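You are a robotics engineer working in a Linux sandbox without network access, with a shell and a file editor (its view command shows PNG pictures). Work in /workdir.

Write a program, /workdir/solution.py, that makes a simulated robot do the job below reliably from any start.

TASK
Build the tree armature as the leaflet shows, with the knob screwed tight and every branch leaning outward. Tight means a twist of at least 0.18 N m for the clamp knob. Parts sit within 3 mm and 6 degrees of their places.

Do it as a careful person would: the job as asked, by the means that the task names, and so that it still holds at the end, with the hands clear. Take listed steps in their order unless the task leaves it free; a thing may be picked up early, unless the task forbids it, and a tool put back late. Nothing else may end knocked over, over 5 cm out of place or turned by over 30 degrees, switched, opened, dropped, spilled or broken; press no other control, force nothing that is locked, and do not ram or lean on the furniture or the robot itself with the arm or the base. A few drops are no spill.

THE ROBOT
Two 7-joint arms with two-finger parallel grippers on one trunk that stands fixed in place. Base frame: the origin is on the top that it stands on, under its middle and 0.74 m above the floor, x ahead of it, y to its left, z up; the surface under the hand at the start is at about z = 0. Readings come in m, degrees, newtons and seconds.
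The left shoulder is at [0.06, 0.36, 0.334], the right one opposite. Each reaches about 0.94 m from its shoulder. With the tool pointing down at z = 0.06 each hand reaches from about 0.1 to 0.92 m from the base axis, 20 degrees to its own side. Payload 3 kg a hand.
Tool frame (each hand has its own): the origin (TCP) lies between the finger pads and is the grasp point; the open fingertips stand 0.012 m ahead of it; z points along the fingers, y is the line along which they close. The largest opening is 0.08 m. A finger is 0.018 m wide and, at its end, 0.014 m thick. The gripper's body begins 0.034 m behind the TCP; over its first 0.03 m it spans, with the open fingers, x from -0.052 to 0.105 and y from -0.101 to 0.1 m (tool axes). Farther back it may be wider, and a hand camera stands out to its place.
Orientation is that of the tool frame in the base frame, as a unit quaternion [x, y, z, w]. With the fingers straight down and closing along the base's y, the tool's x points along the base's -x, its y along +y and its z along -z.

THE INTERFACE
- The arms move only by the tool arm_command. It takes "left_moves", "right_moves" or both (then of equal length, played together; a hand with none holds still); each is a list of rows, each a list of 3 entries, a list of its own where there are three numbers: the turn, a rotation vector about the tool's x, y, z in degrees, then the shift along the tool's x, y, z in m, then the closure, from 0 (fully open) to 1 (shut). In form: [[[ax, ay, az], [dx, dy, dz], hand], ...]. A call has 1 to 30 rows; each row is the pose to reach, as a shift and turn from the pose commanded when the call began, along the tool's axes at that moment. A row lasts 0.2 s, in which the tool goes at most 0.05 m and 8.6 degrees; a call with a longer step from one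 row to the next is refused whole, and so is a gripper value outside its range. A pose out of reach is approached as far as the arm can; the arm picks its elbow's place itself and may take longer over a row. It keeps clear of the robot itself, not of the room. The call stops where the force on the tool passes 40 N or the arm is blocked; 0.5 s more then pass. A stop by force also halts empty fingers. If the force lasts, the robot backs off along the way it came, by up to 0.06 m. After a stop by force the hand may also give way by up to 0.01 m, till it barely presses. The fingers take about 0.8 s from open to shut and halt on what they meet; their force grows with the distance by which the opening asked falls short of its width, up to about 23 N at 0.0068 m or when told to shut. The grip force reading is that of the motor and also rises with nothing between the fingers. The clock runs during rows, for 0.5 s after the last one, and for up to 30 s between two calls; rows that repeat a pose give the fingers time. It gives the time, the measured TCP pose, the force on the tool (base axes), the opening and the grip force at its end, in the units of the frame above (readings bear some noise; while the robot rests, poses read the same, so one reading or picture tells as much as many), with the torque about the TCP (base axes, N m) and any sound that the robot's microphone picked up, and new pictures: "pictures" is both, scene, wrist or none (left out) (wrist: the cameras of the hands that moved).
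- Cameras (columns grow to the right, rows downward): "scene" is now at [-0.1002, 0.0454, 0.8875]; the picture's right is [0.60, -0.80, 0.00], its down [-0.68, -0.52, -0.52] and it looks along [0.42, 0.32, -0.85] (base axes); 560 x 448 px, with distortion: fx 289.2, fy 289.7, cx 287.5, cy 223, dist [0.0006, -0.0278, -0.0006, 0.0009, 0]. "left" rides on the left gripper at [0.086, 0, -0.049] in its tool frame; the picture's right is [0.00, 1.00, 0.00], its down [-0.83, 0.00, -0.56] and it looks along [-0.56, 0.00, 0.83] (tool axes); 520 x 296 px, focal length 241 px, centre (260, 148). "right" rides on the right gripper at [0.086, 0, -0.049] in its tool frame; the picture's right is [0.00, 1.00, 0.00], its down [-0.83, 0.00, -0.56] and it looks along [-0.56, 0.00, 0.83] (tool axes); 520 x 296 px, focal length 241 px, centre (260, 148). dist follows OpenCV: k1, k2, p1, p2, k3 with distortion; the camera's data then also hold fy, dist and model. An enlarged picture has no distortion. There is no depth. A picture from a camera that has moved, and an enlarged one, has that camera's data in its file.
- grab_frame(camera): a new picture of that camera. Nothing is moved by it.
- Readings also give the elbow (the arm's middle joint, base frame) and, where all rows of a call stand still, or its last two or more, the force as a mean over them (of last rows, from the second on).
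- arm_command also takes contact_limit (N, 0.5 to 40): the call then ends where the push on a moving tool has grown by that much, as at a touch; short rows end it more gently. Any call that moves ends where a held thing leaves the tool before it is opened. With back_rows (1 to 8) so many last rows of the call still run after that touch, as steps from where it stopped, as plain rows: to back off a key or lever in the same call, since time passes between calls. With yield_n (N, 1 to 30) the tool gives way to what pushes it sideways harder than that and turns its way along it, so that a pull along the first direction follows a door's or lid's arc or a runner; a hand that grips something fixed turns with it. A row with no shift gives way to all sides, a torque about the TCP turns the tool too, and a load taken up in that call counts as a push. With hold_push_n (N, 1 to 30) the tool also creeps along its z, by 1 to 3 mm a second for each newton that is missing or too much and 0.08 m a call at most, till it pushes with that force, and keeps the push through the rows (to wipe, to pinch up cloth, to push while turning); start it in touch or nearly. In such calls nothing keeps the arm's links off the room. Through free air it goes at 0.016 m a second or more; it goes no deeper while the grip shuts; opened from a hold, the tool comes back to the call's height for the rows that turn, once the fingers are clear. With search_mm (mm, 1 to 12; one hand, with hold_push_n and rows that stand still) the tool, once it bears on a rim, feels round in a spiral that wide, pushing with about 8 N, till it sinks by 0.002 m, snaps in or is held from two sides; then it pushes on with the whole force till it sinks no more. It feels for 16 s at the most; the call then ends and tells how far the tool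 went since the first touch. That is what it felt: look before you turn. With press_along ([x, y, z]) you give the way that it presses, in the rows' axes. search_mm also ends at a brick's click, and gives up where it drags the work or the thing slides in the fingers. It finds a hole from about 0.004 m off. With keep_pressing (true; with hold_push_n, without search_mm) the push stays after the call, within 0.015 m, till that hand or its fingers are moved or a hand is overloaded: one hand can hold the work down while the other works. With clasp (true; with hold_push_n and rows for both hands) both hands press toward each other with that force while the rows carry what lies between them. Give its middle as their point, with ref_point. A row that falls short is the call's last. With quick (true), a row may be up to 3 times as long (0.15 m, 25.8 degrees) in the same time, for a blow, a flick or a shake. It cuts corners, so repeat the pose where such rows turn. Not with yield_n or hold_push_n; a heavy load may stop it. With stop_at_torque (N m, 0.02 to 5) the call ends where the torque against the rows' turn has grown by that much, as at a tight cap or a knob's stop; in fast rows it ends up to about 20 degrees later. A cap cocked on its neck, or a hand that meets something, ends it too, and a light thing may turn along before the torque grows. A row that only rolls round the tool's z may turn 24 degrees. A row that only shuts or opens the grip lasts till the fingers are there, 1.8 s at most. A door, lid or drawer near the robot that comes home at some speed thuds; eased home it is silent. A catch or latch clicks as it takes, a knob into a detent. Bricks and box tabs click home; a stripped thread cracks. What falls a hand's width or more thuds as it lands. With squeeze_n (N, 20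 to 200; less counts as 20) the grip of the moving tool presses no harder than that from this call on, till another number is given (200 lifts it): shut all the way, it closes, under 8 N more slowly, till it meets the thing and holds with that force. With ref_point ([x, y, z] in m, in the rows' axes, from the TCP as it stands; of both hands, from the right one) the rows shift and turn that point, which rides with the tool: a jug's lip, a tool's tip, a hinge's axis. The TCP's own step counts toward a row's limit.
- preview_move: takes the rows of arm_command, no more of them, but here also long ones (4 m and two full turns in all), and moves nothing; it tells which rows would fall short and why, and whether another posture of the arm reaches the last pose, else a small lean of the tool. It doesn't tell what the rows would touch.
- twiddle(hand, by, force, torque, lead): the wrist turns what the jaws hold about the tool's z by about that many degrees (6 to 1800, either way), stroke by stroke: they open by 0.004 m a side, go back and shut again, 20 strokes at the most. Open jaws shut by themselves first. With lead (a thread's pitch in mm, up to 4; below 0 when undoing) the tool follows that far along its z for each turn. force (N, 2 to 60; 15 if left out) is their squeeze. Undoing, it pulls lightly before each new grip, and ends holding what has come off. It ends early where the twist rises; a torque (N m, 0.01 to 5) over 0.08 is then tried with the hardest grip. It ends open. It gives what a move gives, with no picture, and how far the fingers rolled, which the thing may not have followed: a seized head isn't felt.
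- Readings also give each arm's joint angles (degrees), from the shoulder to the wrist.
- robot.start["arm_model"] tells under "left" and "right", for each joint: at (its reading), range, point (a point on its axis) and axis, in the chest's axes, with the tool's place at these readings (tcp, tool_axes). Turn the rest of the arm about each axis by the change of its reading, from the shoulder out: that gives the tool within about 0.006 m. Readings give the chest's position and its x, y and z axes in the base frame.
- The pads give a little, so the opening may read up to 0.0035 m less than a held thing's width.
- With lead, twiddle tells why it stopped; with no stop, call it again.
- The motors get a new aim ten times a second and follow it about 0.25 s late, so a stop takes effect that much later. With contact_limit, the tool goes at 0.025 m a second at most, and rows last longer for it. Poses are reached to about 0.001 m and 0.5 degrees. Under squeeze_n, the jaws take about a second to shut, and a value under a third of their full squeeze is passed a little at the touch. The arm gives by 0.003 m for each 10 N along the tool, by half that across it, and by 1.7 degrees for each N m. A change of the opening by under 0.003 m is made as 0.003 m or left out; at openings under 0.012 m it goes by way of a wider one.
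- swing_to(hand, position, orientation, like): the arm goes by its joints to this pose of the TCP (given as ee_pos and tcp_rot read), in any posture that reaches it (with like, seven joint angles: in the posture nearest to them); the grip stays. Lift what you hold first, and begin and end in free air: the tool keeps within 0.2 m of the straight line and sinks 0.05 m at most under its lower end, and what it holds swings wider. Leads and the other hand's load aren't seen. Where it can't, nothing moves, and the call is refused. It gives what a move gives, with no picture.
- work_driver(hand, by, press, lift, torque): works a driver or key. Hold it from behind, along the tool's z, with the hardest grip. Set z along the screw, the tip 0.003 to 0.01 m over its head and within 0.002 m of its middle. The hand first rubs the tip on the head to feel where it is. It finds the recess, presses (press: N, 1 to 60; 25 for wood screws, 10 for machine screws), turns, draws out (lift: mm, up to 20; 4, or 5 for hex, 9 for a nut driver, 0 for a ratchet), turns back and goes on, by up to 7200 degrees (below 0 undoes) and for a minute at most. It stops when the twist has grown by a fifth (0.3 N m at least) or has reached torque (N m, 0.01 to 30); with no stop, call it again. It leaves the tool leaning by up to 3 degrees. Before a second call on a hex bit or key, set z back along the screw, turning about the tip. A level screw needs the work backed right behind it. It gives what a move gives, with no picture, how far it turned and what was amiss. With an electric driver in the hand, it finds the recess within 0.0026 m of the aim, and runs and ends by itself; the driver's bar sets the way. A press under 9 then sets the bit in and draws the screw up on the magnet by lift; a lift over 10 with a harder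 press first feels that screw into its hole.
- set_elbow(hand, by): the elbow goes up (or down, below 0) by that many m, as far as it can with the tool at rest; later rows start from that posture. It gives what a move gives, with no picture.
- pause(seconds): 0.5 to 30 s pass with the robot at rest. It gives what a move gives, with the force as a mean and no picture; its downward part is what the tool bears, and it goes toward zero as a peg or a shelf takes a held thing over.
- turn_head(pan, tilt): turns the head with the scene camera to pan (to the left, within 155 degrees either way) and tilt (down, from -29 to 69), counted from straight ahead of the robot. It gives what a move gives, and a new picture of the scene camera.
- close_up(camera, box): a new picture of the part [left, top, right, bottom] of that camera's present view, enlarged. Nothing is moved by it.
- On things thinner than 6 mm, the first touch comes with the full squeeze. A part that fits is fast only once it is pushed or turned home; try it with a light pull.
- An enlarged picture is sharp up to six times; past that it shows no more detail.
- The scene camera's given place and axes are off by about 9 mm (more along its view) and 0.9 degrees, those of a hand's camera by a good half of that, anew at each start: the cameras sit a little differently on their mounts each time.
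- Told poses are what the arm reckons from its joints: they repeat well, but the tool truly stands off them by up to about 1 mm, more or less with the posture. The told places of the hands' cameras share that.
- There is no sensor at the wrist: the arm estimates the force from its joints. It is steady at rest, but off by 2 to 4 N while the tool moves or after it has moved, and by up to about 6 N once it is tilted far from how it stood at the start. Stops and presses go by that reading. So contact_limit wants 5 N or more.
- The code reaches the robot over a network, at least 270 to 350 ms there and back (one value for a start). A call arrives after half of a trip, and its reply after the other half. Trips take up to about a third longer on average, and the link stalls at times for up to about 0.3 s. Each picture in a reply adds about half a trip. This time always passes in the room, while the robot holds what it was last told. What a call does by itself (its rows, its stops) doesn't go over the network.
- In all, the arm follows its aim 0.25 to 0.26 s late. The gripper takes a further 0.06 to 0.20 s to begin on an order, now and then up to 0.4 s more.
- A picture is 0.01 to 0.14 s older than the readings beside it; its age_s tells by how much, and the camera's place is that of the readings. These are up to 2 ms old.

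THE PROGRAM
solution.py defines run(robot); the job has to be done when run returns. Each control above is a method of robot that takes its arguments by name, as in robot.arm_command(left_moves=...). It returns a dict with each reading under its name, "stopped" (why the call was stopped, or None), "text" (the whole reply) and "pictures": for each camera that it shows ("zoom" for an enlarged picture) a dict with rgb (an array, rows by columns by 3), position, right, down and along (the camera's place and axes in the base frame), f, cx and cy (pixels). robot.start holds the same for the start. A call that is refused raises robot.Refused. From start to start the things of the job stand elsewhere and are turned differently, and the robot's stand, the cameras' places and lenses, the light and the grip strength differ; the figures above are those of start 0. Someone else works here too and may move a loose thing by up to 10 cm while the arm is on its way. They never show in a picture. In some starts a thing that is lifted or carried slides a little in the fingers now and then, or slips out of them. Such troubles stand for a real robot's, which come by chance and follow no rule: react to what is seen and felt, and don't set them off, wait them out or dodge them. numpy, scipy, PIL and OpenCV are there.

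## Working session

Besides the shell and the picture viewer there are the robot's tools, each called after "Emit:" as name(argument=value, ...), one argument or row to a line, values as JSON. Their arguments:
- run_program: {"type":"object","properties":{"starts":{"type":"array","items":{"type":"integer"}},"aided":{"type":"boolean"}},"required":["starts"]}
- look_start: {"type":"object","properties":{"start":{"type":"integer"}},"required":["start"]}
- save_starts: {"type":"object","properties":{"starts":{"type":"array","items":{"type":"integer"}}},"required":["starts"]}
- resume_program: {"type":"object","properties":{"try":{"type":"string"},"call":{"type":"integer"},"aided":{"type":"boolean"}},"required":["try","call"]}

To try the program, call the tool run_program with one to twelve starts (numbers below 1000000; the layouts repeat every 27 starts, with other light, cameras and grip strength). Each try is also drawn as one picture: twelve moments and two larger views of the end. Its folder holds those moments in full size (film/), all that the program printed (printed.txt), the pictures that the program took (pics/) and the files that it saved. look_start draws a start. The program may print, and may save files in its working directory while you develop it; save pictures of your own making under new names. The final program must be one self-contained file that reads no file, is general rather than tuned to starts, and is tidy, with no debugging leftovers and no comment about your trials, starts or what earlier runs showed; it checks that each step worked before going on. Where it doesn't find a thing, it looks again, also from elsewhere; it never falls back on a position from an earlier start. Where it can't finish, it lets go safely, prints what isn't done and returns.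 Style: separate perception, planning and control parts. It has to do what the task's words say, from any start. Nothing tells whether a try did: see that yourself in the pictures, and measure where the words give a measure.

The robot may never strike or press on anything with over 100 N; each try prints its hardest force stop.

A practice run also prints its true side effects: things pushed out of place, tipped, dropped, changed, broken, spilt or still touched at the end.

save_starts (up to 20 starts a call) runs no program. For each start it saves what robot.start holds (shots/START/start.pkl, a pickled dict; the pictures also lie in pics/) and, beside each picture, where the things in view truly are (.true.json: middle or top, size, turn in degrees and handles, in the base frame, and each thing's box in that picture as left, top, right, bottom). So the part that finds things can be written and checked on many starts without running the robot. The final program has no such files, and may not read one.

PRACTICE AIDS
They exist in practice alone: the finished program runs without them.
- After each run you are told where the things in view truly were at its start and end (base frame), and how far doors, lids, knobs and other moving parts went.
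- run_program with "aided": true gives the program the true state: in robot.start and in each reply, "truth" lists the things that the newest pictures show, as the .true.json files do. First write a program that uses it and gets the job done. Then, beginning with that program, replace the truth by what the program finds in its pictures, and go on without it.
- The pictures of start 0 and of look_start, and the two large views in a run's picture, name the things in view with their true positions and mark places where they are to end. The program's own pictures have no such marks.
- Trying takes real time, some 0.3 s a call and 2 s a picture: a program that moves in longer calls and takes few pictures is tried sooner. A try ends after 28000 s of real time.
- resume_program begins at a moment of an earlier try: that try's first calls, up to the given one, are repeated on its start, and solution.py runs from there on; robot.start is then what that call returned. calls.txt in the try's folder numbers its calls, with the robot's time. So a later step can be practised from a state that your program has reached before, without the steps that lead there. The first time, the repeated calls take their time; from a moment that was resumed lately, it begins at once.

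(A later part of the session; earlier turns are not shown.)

Emit:
run_program(
  starts=[1,2,4,5,6,7,8,9],
  aided=true,
)

```text
start 1: the program crashed; ended at 5 s after 2 calls; force stops 0; side effects: none; picture: runs/011_start1/film.png
truly, at the start (base frame, m): armature board middle [0.281, 0.265, 0.023], turned -100.0 degrees; square post middle [0.448, 0.416, 0.082], turned -73.0 degrees; large cork ring middle [0.179, 0.075, 0.008], turned -107.0 degrees; medium cork ring middle [0.175, -0.077, 0.008], turned -82.0 degrees; small cork ring middle [0.29, 0.092, 0.008], turned -84.0 degrees; four-way hub middle [0.427, 0.092, 0.01], turned -89.0 degrees; two-way hub middle [0.376, -0.057, 0.01], turned -115.0 degrees; long branch middle [0.409, 0.651, 0.055], turned 17.0 degrees; long branch middle [0.42, 0.615, 0.055], turned 17.0 degrees; long branch middle [0.431, 0.578, 0.055], turned 17.0 degrees; long branch middle [0.442, 0.542, 0.055], turned 17.0 degrees; short branch middle [0.437, 0.501, 0.043], turned 17.0 degrees; short branch middle [0.448, 0.464, 0.043], turned 17.0 degrees; armature leaflet middle [0.624, 0.27, 0.133], turned -90.0 degrees; branch holder middle [0.422, 0.53, 0.011], turned -73.0 degrees; short log middle [0.38, -0.245, 0.025], turned -100.0 degrees
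truly, at the end (base frame, m): armature board middle [0.281, 0.265, 0.023], turned -100.0 degrees; square post middle [0.448, 0.416, 0.082], turned -73.0 degrees; large cork ring middle [0.179, 0.075, 0.008], turned -107.0 degrees; medium cork ring middle [0.175, -0.077, 0.008], turned -82.0 degrees; small cork ring middle [0.29, 0.092, 0.008], turned -84.0 degrees; four-way hub middle [0.427, 0.092, 0.01], turned -89.0 degrees; two-way hub middle [0.376, -0.057, 0.01], turned -115.0 degrees; long branch middle [0.409, 0.651, 0.055], turned 17.0 degrees; long branch middle [0.42, 0.615, 0.055], turned 17.0 degrees; long branch middle [0.431, 0.578, 0.055], turned 17.0 degrees; long branch middle [0.442, 0.542, 0.055], turned 17.0 degrees; short branch middle [0.437, 0.501, 0.043], turned 17.0 degrees; short branch middle [0.448, 0.464, 0.043], turned 17.0 degrees; short log middle [0.38, -0.245, 0.025], turned -100.0 degrees; branch holder middle [0.422, 0.53, 0.011], turned -73.0 degrees; armature leaflet middle [0.624, 0.27, 0.133], turned -90.0 degrees
Traceback (most recent call last):
  File "solution.py", line 24, in run
    a,b,Rl,Rr=spots()
              ~~~~~^^
  File "solution.py", line 18, in spots
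    a,b=T('square post'),T('two-way hub')
                         ~^^^^^^^^^^^^^^^
  File "solution.py", line 7, in T
    def T(n): return [t for t in x.truth if t['name']==n][0]
                     ~~~~~~~~~~~~~~~~~~~~~~~~~~~~~~~~~~~~^^^
IndexError: list index out of range

start 2: the program ran to its end; ended at 25 s after 12 calls; force stops 0; side effects: ar post is still touched; ar yellow is still touched; picture: runs/011_start2/film.png
truly, at the start (base frame, m): armature board middle [0.306, 0.286, 0.023], turned -85.0 degrees; square post middle [0.452, 0.382, 0.082], turned -88.0 degrees; large cork ring middle [0.148, 0.093, 0.008], turned -85.0 degrees; medium cork ring middle [0.311, -0.074, 0.008], turned -92.0 degrees; small cork ring middle [0.222, 0.123, 0.008], turned -78.0 degrees; four-way hub middle [0.394, 0.095, 0.01], turned -93.0 degrees; spacer middle [0.277, 0.44, 0.015], turned -92.0 degrees; two-way hub middle [0.508, -0.028, 0.01], turned -90.0 degrees; long branch middle [0.476, 0.619, 0.055], turned 2.0 degrees; long branch middle [0.477, 0.581, 0.055], turned 2.0 degrees; long branch middle [0.478, 0.543, 0.055], turned 2.0 degrees; long branch middle [0.479, 0.505, 0.055], turned 2.0 degrees; short branch middle [0.464, 0.467, 0.043], turned 2.0 degrees; short branch middle [0.465, 0.429, 0.043], turned 2.0 degrees; armature leaflet middle [0.626, 0.274, 0.133], turned -90.0 degrees; branch holder middle [0.458, 0.499, 0.011], turned -88.0 degrees
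truly, at the end (base frame, m): armature board middle [0.306, 0.286, 0.023], turned -85.0 degrees; square post middle [0.451, 0.421, 0.222], turned -88.0 degrees; large cork ring middle [0.148, 0.093, 0.008], turned -85.0 degrees; medium cork ring middle [0.311, -0.074, 0.008], turned -92.0 degrees; small cork ring middle [0.222, 0.123, 0.008], turned -78.0 degrees; four-way hub middle [0.394, 0.095, 0.01], turned -93.0 degrees; spacer middle [0.277, 0.44, 0.015], turned -92.0 degrees; two-way hub middle [0.488, 0.053, 0.115], turned -90.0 degrees; long branch middle [0.476, 0.619, 0.055], turned 2.0 degrees; long branch middle [0.477, 0.581, 0.055], turned 2.0 degrees; long branch middle [0.478, 0.543, 0.055], turned 2.0 degrees; long branch middle [0.479, 0.505, 0.055], turned 2.0 degrees; short branch middle [0.464, 0.467, 0.043], turned 2.0 degrees; short branch middle [0.465, 0.429, 0.043], turned 2.0 degrees; armature leaflet middle [0.626, 0.274, 0.133], turned -90.0 degrees; branch holder middle [0.457, 0.499, 0.011], turned -88.0 degrees
w 0.016 0.0252 35.9 35.9
9.8  left [ 1.  0. 48.] tilt 0 w 0.016 right [-1. -0.  5.] tilt 0 w 0.0252
12.0  left [ 1. -0. 48.] tilt 0 w 0.016 right [-1. -0.  5.] tilt 0 w 0.0252
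16.3  left [ 0. -0. 48.] tilt 0 w 0.016 right [-1.  0.  5.] tilt 0 w 0.0252
20.5  left [-0.  0. 49.] tilt 0 w 0.016 right [-2. -0.  5.] tilt 1 w 0.0252
24.8  left [ 0. -0. 48.] tilt 0 w 0.016 right [-1. -0.  6.] tilt 0 w 0.0252
post [0.452, 0.382, 0.082] [0.452 0.382] hub [0.508, -0.028, 0.01] [ 0.508 -0.028] wall 3073.19415473938 85.63532400131226

start 4: the program ran to its end; ended at 26 s after 12 calls; force stops 0; side effects: ar post is still touched; ar yellow is still touched; picture: runs/011_start4/film.png
truly, at the start (base frame, m): armature board middle [0.364, 0.255, 0.023], turned -81.0 degrees; square post middle [0.393, 0.455, 0.082], turned -101.0 degrees; large cork ring middle [0.184, 0.103, 0.008], turned -103.0 degrees; medium cork ring middle [0.213, -0.056, 0.008], turned -112.0 degrees; small cork ring middle [0.143, 0.231, 0.008], turned -119.0 degrees; four-way hub middle [0.402, 0.084, 0.01], turned -95.0 degrees; spacer middle [0.37, 0.389, 0.015], turned -53.0 degrees; two-way hub middle [0.492, -0.047, 0.01], turned -101.0 degrees; long branch middle [0.468, 0.681, 0.055], turned -11.0 degrees; long branch middle [0.461, 0.644, 0.055], turned -11.0 degrees; long branch middle [0.454, 0.607, 0.055], turned -11.0 degrees; long branch middle [0.446, 0.569, 0.055], turned -11.0 degrees; short branch middle [0.423, 0.535, 0.043], turned -11.0 degrees; short branch middle [0.415, 0.498, 0.043], turned -11.0 degrees; clamp knob middle [0.218, 0.384, 0.01], turned -148.0 degrees; armature leaflet middle [0.607, 0.239, 0.133], turned -92.0 degrees
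truly, at the end (base frame, m): armature board middle [0.364, 0.255, 0.023], turned -81.0 degrees; square post middle [0.394, 0.494, 0.222], turned -101.0 degrees; large cork ring middle [0.184, 0.103, 0.008], turned -103.0 degrees; medium cork ring middle [0.213, -0.056, 0.008], turned -112.0 degrees; small cork ring middle [0.143, 0.231, 0.008], turned -119.0 degrees; four-way hub middle [0.402, 0.084, 0.01], turned -95.0 degrees; spacer middle [0.37, 0.389, 0.015], turned -53.0 degrees; two-way hub middle [0.472, 0.033, 0.113], turned -101.0 degrees; long branch middle [0.468, 0.681, 0.055], turned -11.0 degrees; long branch middle [0.461, 0.644, 0.055], turned -11.0 degrees; long branch middle [0.453, 0.607, 0.055], turned -11.0 degrees; long branch middle [0.446, 0.569, 0.055], turned -11.0 degrees; short branch middle [0.422, 0.535, 0.043], turned -11.0 degrees; short branch middle [0.415, 0.498, 0.043], turned -11.0 degrees; clamp knob middle [0.218, 0.384, 0.01], turned -148.0 degrees; armature leaflet middle [0.607, 0.239, 0.133], turned -92.0 degrees
w 0.016 0.0253 39.0 39.0
11.3  left [-1. -0. 49.] tilt 0 w 0.016 right [ 1. -0.  6.] tilt 0 w 0.0253
13.5  left [-1.  0. 49.] tilt 0 w 0.016 right [ 0. -0.  6.] tilt 0 w 0.0253
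17.6  left [ 0.  0. 49.] tilt 0 w 0.016 right [0. 0. 7.] tilt 0 w 0.0253
21.7  left [ 0.  0. 48.] tilt 0 w 0.016 right [ 1. -0.  7.] tilt 0 w 0.0253
26.0  left [-1. -0. 48.] tilt 0 w 0.016 right [0. 0. 9.] tilt 0 w 0.0253
post [0.393, 0.455, 0.082] [0.393 0.455] hub [0.492, -0.047, 0.01] [ 0.492 -0.047] wall 3053.3335773944855 95.71928429603577

start 5: the program crashed; ended at 5 s after 2 calls; force stops 0; side effects: none; picture: runs/011_start5/film.png
truly, at the start (base frame, m): armature board middle [0.355, 0.363, 0.023], turned -81.0 degrees; square post middle [0.378, 0.528, 0.082], turned -102.0 degrees; large cork ring middle [0.293, 0.146, 0.008], turned -81.0 degrees; medium cork ring middle [0.236, 0.058, 0.008], turned -125.0 degrees; small cork ring middle [0.302, 0.223, 0.008], turned -107.0 degrees; four-way hub middle [0.398, 0.192, 0.01], turned -94.0 degrees; two-way hub middle [0.371, 0.057, 0.01], turned -90.0 degrees; long branch middle [0.455, 0.753, 0.055], turned -12.0 degrees; long branch middle [0.448, 0.716, 0.055], turned -12.0 degrees; long branch middle [0.44, 0.679, 0.055], turned -12.0 degrees; long branch middle [0.432, 0.641, 0.055], turned -12.0 degrees; short branch middle [0.408, 0.607, 0.043], turned -12.0 degrees; short branch middle [0.401, 0.57, 0.043], turned -12.0 degrees; clamp knob middle [0.306, 0.61, 0.01], turned 155.0 degrees; branch holder middle [0.409, 0.64, 0.011], turned -102.0 degrees; armature leaflet middle [0.613, 0.341, 0.133], turned -89.0 degrees
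truly, at the end (base frame, m): armature board middle [0.355, 0.363, 0.023], turned -81.0 degrees; square post middle [0.378, 0.528, 0.082], turned -102.0 degrees; large cork ring middle [0.293, 0.146, 0.008], turned -81.0 degrees; medium cork ring middle [0.236, 0.058, 0.008], turned -125.0 degrees; small cork ring middle [0.302, 0.223, 0.008], turned -107.0 degrees; four-way hub middle [0.398, 0.192, 0.01], turned -94.0 degrees; two-way hub middle [0.371, 0.057, 0.01], turned -90.0 degrees; long branch middle [0.455, 0.753, 0.055], turned -12.0 degrees; long branch middle [0.448, 0.716, 0.055], turned -12.0 degrees; long branch middle [0.44, 0.679, 0.055], turned -12.0 degrees; long branch middle [0.432, 0.641, 0.055], turned -12.0 degrees; short branch middle [0.408, 0.607, 0.043], turned -12.0 degrees; short branch middle [0.401, 0.57, 0.043], turned -12.0 degrees; clamp knob middle [0.306, 0.61, 0.01], turned 155.0 degrees; short log middle [0.38, -0.145, 0.025], turned -100.0 degrees; branch holder middle [0.409, 0.64, 0.011], turned -102.0 degrees
Traceback (most recent call last):
  File "solution.py", line 24, in run
    a,b,Rl,Rr=spots()
              ~~~~~^^
  File "solution.py", line 18, in spots
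    a,b=T('square post'),T('two-way hub')
                         ~^^^^^^^^^^^^^^^
  File "solution.py", line 7, in T
    def T(n): return [t for t in x.truth if t['name']==n][0]
                     ~~~~~~~~~~~~~~~~~~~~~~~~~~~~~~~~~~~~^^^
IndexError: list index out of range

start 6: the program ran to its end; ended at 20 s after 12 calls; force stops 0; side effects: ar post is still touched; ar yellow is still touched; picture: runs/011_start6/film.png
truly, at the start (base frame, m): armature board middle [0.355, 0.277, 0.023], turned -102.0 degrees; square post middle [0.375, 0.455, 0.082], turned -109.0 degrees; large cork ring middle [0.178, 0.027, 0.008], turned -100.0 degrees; medium cork ring middle [0.276, -0.022, 0.008], turned -57.0 degrees; small cork ring middle [0.235, 0.096, 0.008], turned -93.0 degrees; four-way hub middle [0.438, 0.096, 0.01], turned -78.0 degrees; spacer middle [0.296, 0.44, 0.015], turned -102.0 degrees; two-way hub middle [0.401, -0.05, 0.01], turned -112.0 degrees; long branch middle [0.479, 0.669, 0.055], turned -19.0 degrees; long branch middle [0.467, 0.633, 0.055], turned -19.0 degrees; long branch middle [0.455, 0.597, 0.055], turned -19.0 degrees; long branch middle [0.443, 0.561, 0.055], turned -19.0 degrees; short branch middle [0.415, 0.53, 0.043], turned -19.0 degrees; short branch middle [0.403, 0.494, 0.043], turned -19.0 degrees; clamp knob middle [0.297, 0.543, 0.01], turned -149.0 degrees; branch holder middle [0.42, 0.562, 0.011], turned -109.0 degrees
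truly, at the end (base frame, m): armature board middle [0.355, 0.277, 0.023], turned -102.0 degrees; square post middle [0.374, 0.495, 0.221], turned -109.0 degrees; large cork ring middle [0.178, 0.027, 0.008], turned -100.0 degrees; medium cork ring middle [0.276, -0.022, 0.008], turned -57.0 degrees; small cork ring middle [0.235, 0.096, 0.008], turned -93.0 degrees; four-way hub middle [0.438, 0.096, 0.01], turned -78.0 degrees; spacer middle [0.296, 0.44, 0.015], turned -102.0 degrees; two-way hub middle [0.381, 0.031, 0.113], turned -112.0 degrees; long branch middle [0.479, 0.668, 0.055], turned -19.0 degrees; long branch middle [0.467, 0.632, 0.055], turned -19.0 degrees; long branch middle [0.455, 0.596, 0.055], turned -19.0 degrees; long branch middle [0.442, 0.561, 0.055], turned -19.0 degrees; short branch middle [0.414, 0.53, 0.043], turned -19.0 degrees; short branch middle [0.402, 0.494, 0.043], turned -19.0 degrees; clamp knob middle [0.297, 0.543, 0.01], turned -149.0 degrees; branch holder middle [0.419, 0.562, 0.011], turned -109.0 degrees
w 0.016 0.0252 43.7 43.9
8.9  left [ 0. -0. 50.] tilt 0 w 0.016 right [0. 0. 7.] tilt 1 w 0.0252
10.5  left [ 0.  0. 49.] tilt 0 w 0.016 right [-0.  0.  7.] tilt 0 w 0.0252
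13.2  left [ 0.  0. 49.] tilt 0 w 0.016 right [0. 0. 6.] tilt 0 w 0.0252
16.4  left [ 0.  0. 49.] tilt 0 w 0.016 right [ 0. -0.  6.] tilt 0 w 0.0252
19.5  left [ 0. -0. 49.] tilt 0 w 0.016 right [-0.  0.  6.] tilt 0 w 0.0252
post [0.375, 0.455, 0.082] [0.375 0.455] hub [0.401, -0.05, 0.01] [ 0.401 -0.05 ] wall 3053.6798553466797 72.19936394691467

start 7: the program crashed; ended at 6 s after 2 calls; force stops 0; side effects: none; picture: runs/011_start7/film.png
truly, at the start (base frame, m): armature board middle [0.293, 0.274, 0.023], turned -84.0 degrees; square post middle [0.457, 0.387, 0.082], turned -88.0 degrees; large cork ring middle [0.182, 0.051, 0.008], turned -114.0 degrees; medium cork ring middle [0.332, 0.026, 0.008], turned -86.0 degrees; small cork ring middle [0.23, 0.133, 0.008], turned -120.0 degrees; four-way hub middle [0.442, 0.096, 0.01], turned -79.0 degrees; spacer middle [0.268, 0.397, 0.015], turned -77.0 degrees; two-way hub middle [0.414, -0.062, 0.01], turned -103.0 degrees; long branch middle [0.48, 0.624, 0.055], turned 2.0 degrees; long branch middle [0.481, 0.586, 0.055], turned 2.0 degrees; long branch middle [0.482, 0.548, 0.055], turned 2.0 degrees; long branch middle [0.484, 0.51, 0.055], turned 2.0 degrees; short branch middle [0.468, 0.472, 0.043], turned 2.0 degrees; short branch middle [0.469, 0.434, 0.043], turned 2.0 degrees; branch holder middle [0.462, 0.504, 0.011], turned -88.0 degrees; armature leaflet middle [0.62, 0.272, 0.133], turned -89.0 degrees
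truly, at the end (base frame, m): armature board middle [0.293, 0.274, 0.023], turned -84.0 degrees; square post middle [0.457, 0.387, 0.082], turned -88.0 degrees; large cork ring middle [0.182, 0.051, 0.008], turned -114.0 degrees; medium cork ring middle [0.332, 0.026, 0.008], turned -86.0 degrees; small cork ring middle [0.23, 0.133, 0.008], turned -120.0 degrees; four-way hub middle [0.442, 0.096, 0.01], turned -79.0 degrees; spacer middle [0.268, 0.397, 0.015], turned -77.0 degrees; two-way hub middle [0.414, -0.062, 0.01], turned -103.0 degrees; long branch middle [0.48, 0.624, 0.055], turned 2.0 degrees; long branch middle [0.481, 0.586, 0.055], turned 2.0 degrees; long branch middle [0.482, 0.548, 0.055], turned 2.0 degrees; long branch middle [0.484, 0.51, 0.055], turned 2.0 degrees; short branch middle [0.468, 0.472, 0.043], turned 2.0 degrees; short branch middle [0.469, 0.434, 0.043], turned 2.0 degrees; short log middle [0.38, -0.245, 0.025], turned -100.0 degrees; branch holder middle [0.462, 0.504, 0.011], turned -88.0 degrees
Traceback (most recent call last):
  File "solution.py", line 24, in run
    a,b,Rl,Rr=spots()
              ~~~~~^^
  File "solution.py", line 18, in spots
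    a,b=T('square post'),T('two-way hub')
                         ~^^^^^^^^^^^^^^^
  File "solution.py", line 7, in T
    def T(n): return [t for t in x.truth if t['name']==n][0]
                     ~~~~~~~~~~~~~~~~~~~~~~~~~~~~~~~~~~~~^^^
IndexError: list index out of range

start 8: the program crashed; ended at 10 s after 5 calls; force stops 0; side effects: ar post is still touched; ar yellow is still touched; picture: runs/011_start8/film.png
truly, at the start (base frame, m): armature board middle [0.335, 0.255, 0.023], turned -83.0 degrees; square post middle [0.358, 0.407, 0.082], turned -102.0 degrees; large cork ring middle [0.278, 0.044, 0.008], turned -88.0 degrees; medium cork ring middle [0.188, -0.022, 0.008], turned -63.0 degrees; small cork ring middle [0.147, 0.189, 0.008], turned -88.0 degrees; four-way hub middle [0.404, 0.083, 0.01], turned -81.0 degrees; spacer middle [0.294, 0.41, 0.015], turned -76.0 degrees; two-way hub middle [0.371, -0.079, 0.01], turned -89.0 degrees; long branch middle [0.439, 0.631, 0.055], turned -12.0 degrees; long branch middle [0.431, 0.594, 0.055], turned -12.0 degrees; long branch middle [0.422, 0.557, 0.055], turned -12.0 degrees; long branch middle [0.414, 0.52, 0.055], turned -12.0 degrees; short branch middle [0.39, 0.486, 0.043], turned -12.0 degrees; short branch middle [0.381, 0.449, 0.043], turned -12.0 degrees; armature leaflet middle [0.613, 0.197, 0.133], turned -91.0 degrees; branch holder middle [0.391, 0.519, 0.011], turned -102.0 degrees
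truly, at the end (base frame, m): armature board middle [0.335, 0.255, 0.023], turned -83.0 degrees; square post middle [0.357, 0.407, 0.221], turned -102.0 degrees; large cork ring middle [0.278, 0.044, 0.008], turned -88.0 degrees; medium cork ring middle [0.188, -0.022, 0.008], turned -63.0 degrees; small cork ring middle [0.147, 0.189, 0.008], turned -88.0 degrees; four-way hub middle [0.404, 0.083, 0.01], turned -81.0 degrees; spacer middle [0.294, 0.41, 0.015], turned -76.0 degrees; two-way hub middle [0.351, -0.08, 0.111], turned -89.0 degrees; long branch middle [0.439, 0.631, 0.055], turned -13.0 degrees; long branch middle [0.43, 0.594, 0.055], turned -13.0 degrees; long branch middle [0.422, 0.557, 0.055], turned -13.0 degrees; long branch middle [0.414, 0.52, 0.055], turned -13.0 degrees; short branch middle [0.389, 0.486, 0.043], turned -13.0 degrees; short branch middle [0.381, 0.449, 0.043], turned -13.0 degrees; short log middle [0.38, -0.245, 0.025], turned -100.0 degrees; medium log middle [0.395, -0.325, 0.042], turned -140.0 degrees
w 0.0159 0.0255 23.1 22.7
Traceback (most recent call last):
  File "solution.py", line 33, in run
    p,R=x.pose(h); s+=f" {h} {(R.T@(np.array(T(n)['centre'])-p)*1000).round()} tilt {T(n)['tilt']} w {r[h+'_grip_width']}"
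                                             ~^^^
  File "solution.py", line 7, in T
    def T(n): return [t for t in x.truth if t['name']==n][0]
                     ~~~~~~~~~~~~~~~~~~~~~~~~~~~~~~~~~~~~^^^
IndexError: list index out of range

start 9: the program ran to its end; ended at 20 s after 12 calls; force stops 0; side effects: ar post is still touched; ar yellow is still touched; picture: runs/011_start9/film.png
truly, at the start (base frame, m): armature board middle [0.353, 0.274, 0.023], turned -92.0 degrees; square post middle [0.408, 0.43, 0.082], turned -89.0 degrees; large cork ring middle [0.181, 0.117, 0.008], turned -118.0 degrees; medium cork ring middle [0.177, -0.069, 0.008], turned -98.0 degrees; small cork ring middle [0.276, 0.123, 0.008], turned -103.0 degrees; four-way hub middle [0.387, 0.09, 0.01], turned -109.0 degrees; spacer middle [0.337, 0.396, 0.015], turned -116.0 degrees; two-way hub middle [0.481, -0.052, 0.01], turned -116.0 degrees; long branch middle [0.436, 0.666, 0.055], turned 1.0 degrees; long branch middle [0.437, 0.628, 0.055], turned 1.0 degrees; long branch middle [0.437, 0.59, 0.055], turned 1.0 degrees; long branch middle [0.437, 0.552, 0.055], turned 1.0 degrees; short branch middle [0.421, 0.514, 0.043], turned 1.0 degrees; short branch middle [0.421, 0.476, 0.043], turned 1.0 degrees; branch holder middle [0.415, 0.546, 0.011], turned -89.0 degrees; armature leaflet middle [0.617, 0.248, 0.133], turned -90.0 degrees
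truly, at the end (base frame, m): armature board middle [0.353, 0.274, 0.023], turned -92.0 degrees; square post middle [0.408, 0.47, 0.221], turned -89.0 degrees; large cork ring middle [0.181, 0.117, 0.008], turned -118.0 degrees; medium cork ring middle [0.177, -0.069, 0.008], turned -98.0 degrees; small cork ring middle [0.276, 0.123, 0.008], turned -103.0 degrees; four-way hub middle [0.387, 0.09, 0.01], turned -109.0 degrees; spacer middle [0.337, 0.396, 0.015], turned -116.0 degrees; two-way hub middle [0.461, 0.028, 0.115], turned -116.0 degrees; long branch middle [0.436, 0.666, 0.055], turned 1.0 degrees; long branch middle [0.436, 0.628, 0.055], turned 1.0 degrees; long branch middle [0.437, 0.59, 0.055], turned 1.0 degrees; long branch middle [0.437, 0.552, 0.055], turned 1.0 degrees; short branch middle [0.421, 0.514, 0.043], turned 1.0 degrees; short branch middle [0.421, 0.476, 0.043], turned 1.0 degrees; clamp knob middle [0.201, 0.39, 0.01], turned 177.0 degrees; armature leaflet middle [0.617, 0.248, 0.133], turned -90.0 degrees
w 0.0158 0.0254 27.0 27.1
8.8  left [ 0.  0. 49.] tilt 0 w 0.0158 right [-0. -0.  6.] tilt 0 w 0.0254
10.3  left [-0. -1. 48.] tilt 0 w 0.0158 right [ 0. -0.  6.] tilt 0 w 0.0254
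13.3  left [ 0. -0. 48.] tilt 0 w 0.0158 right [ 0. -0.  6.] tilt 0 w 0.0254
16.4  left [-0. -0. 49.] tilt 0 w 0.0158 right [ 0. -0.  6.] tilt 0 w 0.0254
19.3  left [ 0. -1. 49.] tilt 0 w 0.0158 right [0. 0. 6.] tilt 0 w 0.0254
post [0.408, 0.43, 0.082] [0.408 0.43 ] hub [0.481, -0.052, 0.01] [ 0.481 -0.052] wall 3053.8201715946198 77.90596389770508
```

```bash
cd /workdir; ls; ls dev runs shots shots/0 shots/0/pics; cat dev/kin0.py; cat dev/ex.py
```

```text
dev
pics
runs
shots
solution.py
start0
tmp
dev:
__pycache__
ex.py
kin0.py
m1.py
m2.py
meas.py
mont.py

runs:
002_start1
003_start3
004_start3
005_start3
006_start10
007_start10
008_start10
009_start10
010_start10
011_start1
011_start2
011_start4
011_start5
011_start6
011_start7
011_start8
011_start9

shots:
0
1
10
11
12
13
2
3
4
5
6
7
8
9

shots/0:
pics
start.pkl

shots/0/pics:
000_left.json
000_left.png
000_left.true.json
000_right.json
000_right.png
000_right.true.json
000_scene.json
000_scene.png
000_scene.true.json
import numpy as np, pickle
from scipy.spatial.transform import Rotation as Rot
def rodr(a,t):
    K=np.array([[0,-a[2],a[1]],[a[2],0,-a[0]],[-a[1],a[0],0]])
    return np.eye(3)+np.sin(t)*K+(1-np.cos(t))*K@K
class Kin:
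    def __init__(s,start,h):
        m=start['arm_model'][h]
        C=np.array(start['chest axes']).T; c=np.array(start['chest position'])
        s.q0=np.radians(m['at']); s.lim=np.radians(m['range'])
        s.P=np.array(m['point'])@C.T+c; s.A=np.array(m['axis'])@C.T; s.A/=np.linalg.norm(s.A,axis=1)[:,None]
        s.t=C@m['tcp']+c; s.R=Rot.from_matrix(C@np.array(m['tool_axes']).T).as_matrix()
    def fk(s,q):
        R=np.eye(3); t=np.zeros(3); P=[];A=[]
        for i in range(7):
            P.append(R@s.P[i]+t);A.append(R@s.A[i])
            Ri=rodr(s.A[i],q[i]-s.q0[i]); t=t+R@(s.P[i]-Ri@s.P[i]); R=R@Ri
        return R@s.t+t,R@s.R,np.array(P),np.array(A)
    def ik(s,p,Rg,q,it=80,marg=np.radians(2)):
        q=q.copy()
        for _ in range(it):
            t,R,P,A=s.fk(q)
            e=np.r_[p-t,0.3*Rot.from_matrix(Rg@R.T).as_rotvec()]
            if np.linalg.norm(e)<2e-4: return q,True
            J=np.vstack([np.cross(A,t-P).T,0.3*A.T])
            free=np.ones(7,bool)
            for k in range(3):
                Jf=J*free
                dq=Jf.T@np.linalg.solve(Jf@Jf.T+1e-4*np.eye(6),e)
                bad=((q<=s.lim[:,0]+marg+1e-6)&(dq<0))|((q>=s.lim[:,1]-marg-1e-6)&(dq>0))
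                if not (bad&free).any(): break
                free&=~bad
            dq*=min(1,0.3/ (np.abs(dq).max()+1e-9))
            q=np.clip(q+dq,s.lim[:,0]+marg,s.lim[:,1]-marg)
        return q,False
def down(yaw):
    # camera (tool x) towards world direction yaw
    c,s=np.cos(np.radians(yaw)),np.sin(np.radians(yaw))
    return np.array([[c,s,0],[s,-c,0],[0,0,-1.]])
if __name__=='__main__':
    np.set_printoptions(precision=3,suppress=True,linewidth=200)
    d=pickle.load(open('shots/3/start.pkl','rb'))
    k=Kin(d,'left'); rng=np.random.default_rng(0)
    for z in [0.015,0.14,0.22]:
      for r in [0.14,0.16,0.18,0.2,0.22,0.24,0.26,0.28,0.3]:
        sols=[]
        for i in range(60):
            q,ok=k.ik(np.array([0.06+r,0.36,z]),down(180),rng.uniform(k.lim[:,0],k.lim[:,1]) if i else k.q0)
            if ok: sols.append(q)
        sols.sort(key=lambda q:np.linalg.norm(q-k.q0))
        print(z,r,len(sols), np.degrees(sols[0]).round() if sols else None, k.fk(sols[0])[2][[3,4]].ravel() if sols else None)
import numpy as np, cv2, pickle, time, sys
from scipy.spatial.transform import Rotation as Rot
from kin0 import Kin, down
np.set_printoptions(precision=4,suppress=True,linewidth=200)
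def tilt(R,deg): return R@Rot.from_euler('y',deg,degrees=True).as_matrix()
class X:
    def __init__(s,robot):
        s.r=robot; s.st=robot.start; s.grip={h:float(np.clip(1-s.st[h+'_grip_width']/0.08,0,1)) for h in('left','right')}; s.log=[]
        d=pickle.load(open('/workdir/shots/3/start.pkl','rb'))
        s.k={h:Kin(d,h) for h in('left','right')}
        s.truth=s.st.get('truth')
    def upd(s,r):
        if 'left_ee_pos' in r: s.st=r
        if r.get('truth'): s.truth=r['truth']
        return r
    def pose(s,h): return np.array(s.st[h+'_ee_pos']),Rot.from_quat(s.st[h+'_tcp_rot']).as_matrix()
    def move(s,h,p=None,R=None,grip=None,step=0.04,**kw):
        p0,R0=s.pose(h); p=p0 if p is None else np.array(p,float); R=R0 if R is None else R
        if grip is not None: s.grip[h]=grip
        d=R0.T@(p-p0); w=Rot.from_matrix(R0.T@R).as_rotvec(degrees=True)
        n=int(max(1,np.ceil(np.linalg.norm(d)/step),np.ceil(np.linalg.norm(w)/8)))
        rows=[[list(w*(i+1)/n),list(d*(i+1)/n),s.grip[h]] for i in range(n)]
        r=s.upd(s.r.arm_command(**{h+'_moves':rows},**kw))
        p1,R1=s.pose(h)
        print(h,'t',r['clock'],'at',p1,'err',(p1-p)*1000,np.round(Rot.from_matrix(R1@R.T).as_rotvec(degrees=True),2),'q',r[h+'_joint angles'],'F',r[h+'_contact_force'],'w',r[h+'_grip_width'],r['stopped'])
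        return r
    def swing(s,h,p,R,like=None):
        kw={} if like is None else dict(like=list(like))
        r=s.upd(s.r.swing_to(hand=h,position=list(p),orientation=list(Rot.from_matrix(R).as_quat()),**kw))
        p1,R1=s.pose(h)
        print(h,'swing t',r['clock'],'err',(p1-p)*1000,'q',r[h+'_joint angles'],r['stopped'])
        return r
    def shot(s,name,cam,box=None):
        if box is None: r=s.r.grab_frame(camera=cam); p=r['pictures'][cam]
        else: r=s.r.close_up(camera=cam,box=[int(b) for b in box]); p=r['pictures']['zoom']
        s.upd(r)
        s.log.append(dict(name=name,cam=cam,pic=p,st={k:v for k,v in s.st.items() if k!='pictures'},keys=list(r)))
        cv2.imwrite(f'x_{name}.png',p['rgb'][:,:,::-1])
        pickle.dump(s.log,open('log.pkl','wb'))
        return p
    def zoom(s,name,cam,pt,z=3):
        p,R=s.pose(cam); c=p+R@[0.086,0,-0.049]
        Rc=R@np.array([[0,1,0],[-0.827,0,-0.562],[-0.562,0,0.827]]).T
        v=Rc.T@(np.array(pt)-c); u=241.2*v[:2]/v[2]+[260,148]
        hw,hh=260/z,148/z
        u=np.clip(u,[hw,hh],[520-hw,296-hh])
        return s.shot(name,cam,[u[0]-hw,u[1]-hh,u[0]+hw,u[1]+hh])
    def wait(s,t=0.6): return s.upd(s.r.pause(seconds=t))
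    def go(s,h,p=None,R=None,**kw):
        p0,R0=s.pose(h); p=p0 if p is None else p; R=R0 if R is None else R
        s.move(h,p,R,**kw); s.wait(); s.move(h,p,R); s.wait()
        p1,R1=s.pose(h); print('   settled',(p1-p)*1000,np.round(Rot.from_matrix(R1@R.T).as_rotvec(degrees=True),2))
    def dz(s,h,d,**kw):
        p,R=s.pose(h); r=s.move(h,p+[0,0,d],R,**kw); print('     ',[l for l in r['text'].split('\n') if not l.startswith(('left','right','chest','head','clock'))]); return r
    def tell(s,h,*names):
        s.upd(s.r.grab_frame(camera=h))
        for t in s.truth:
            if any(n in t['name'] for n in names): print('   TRUTH',{k:v for k,v in t.items() if k not in('box','size')})
```

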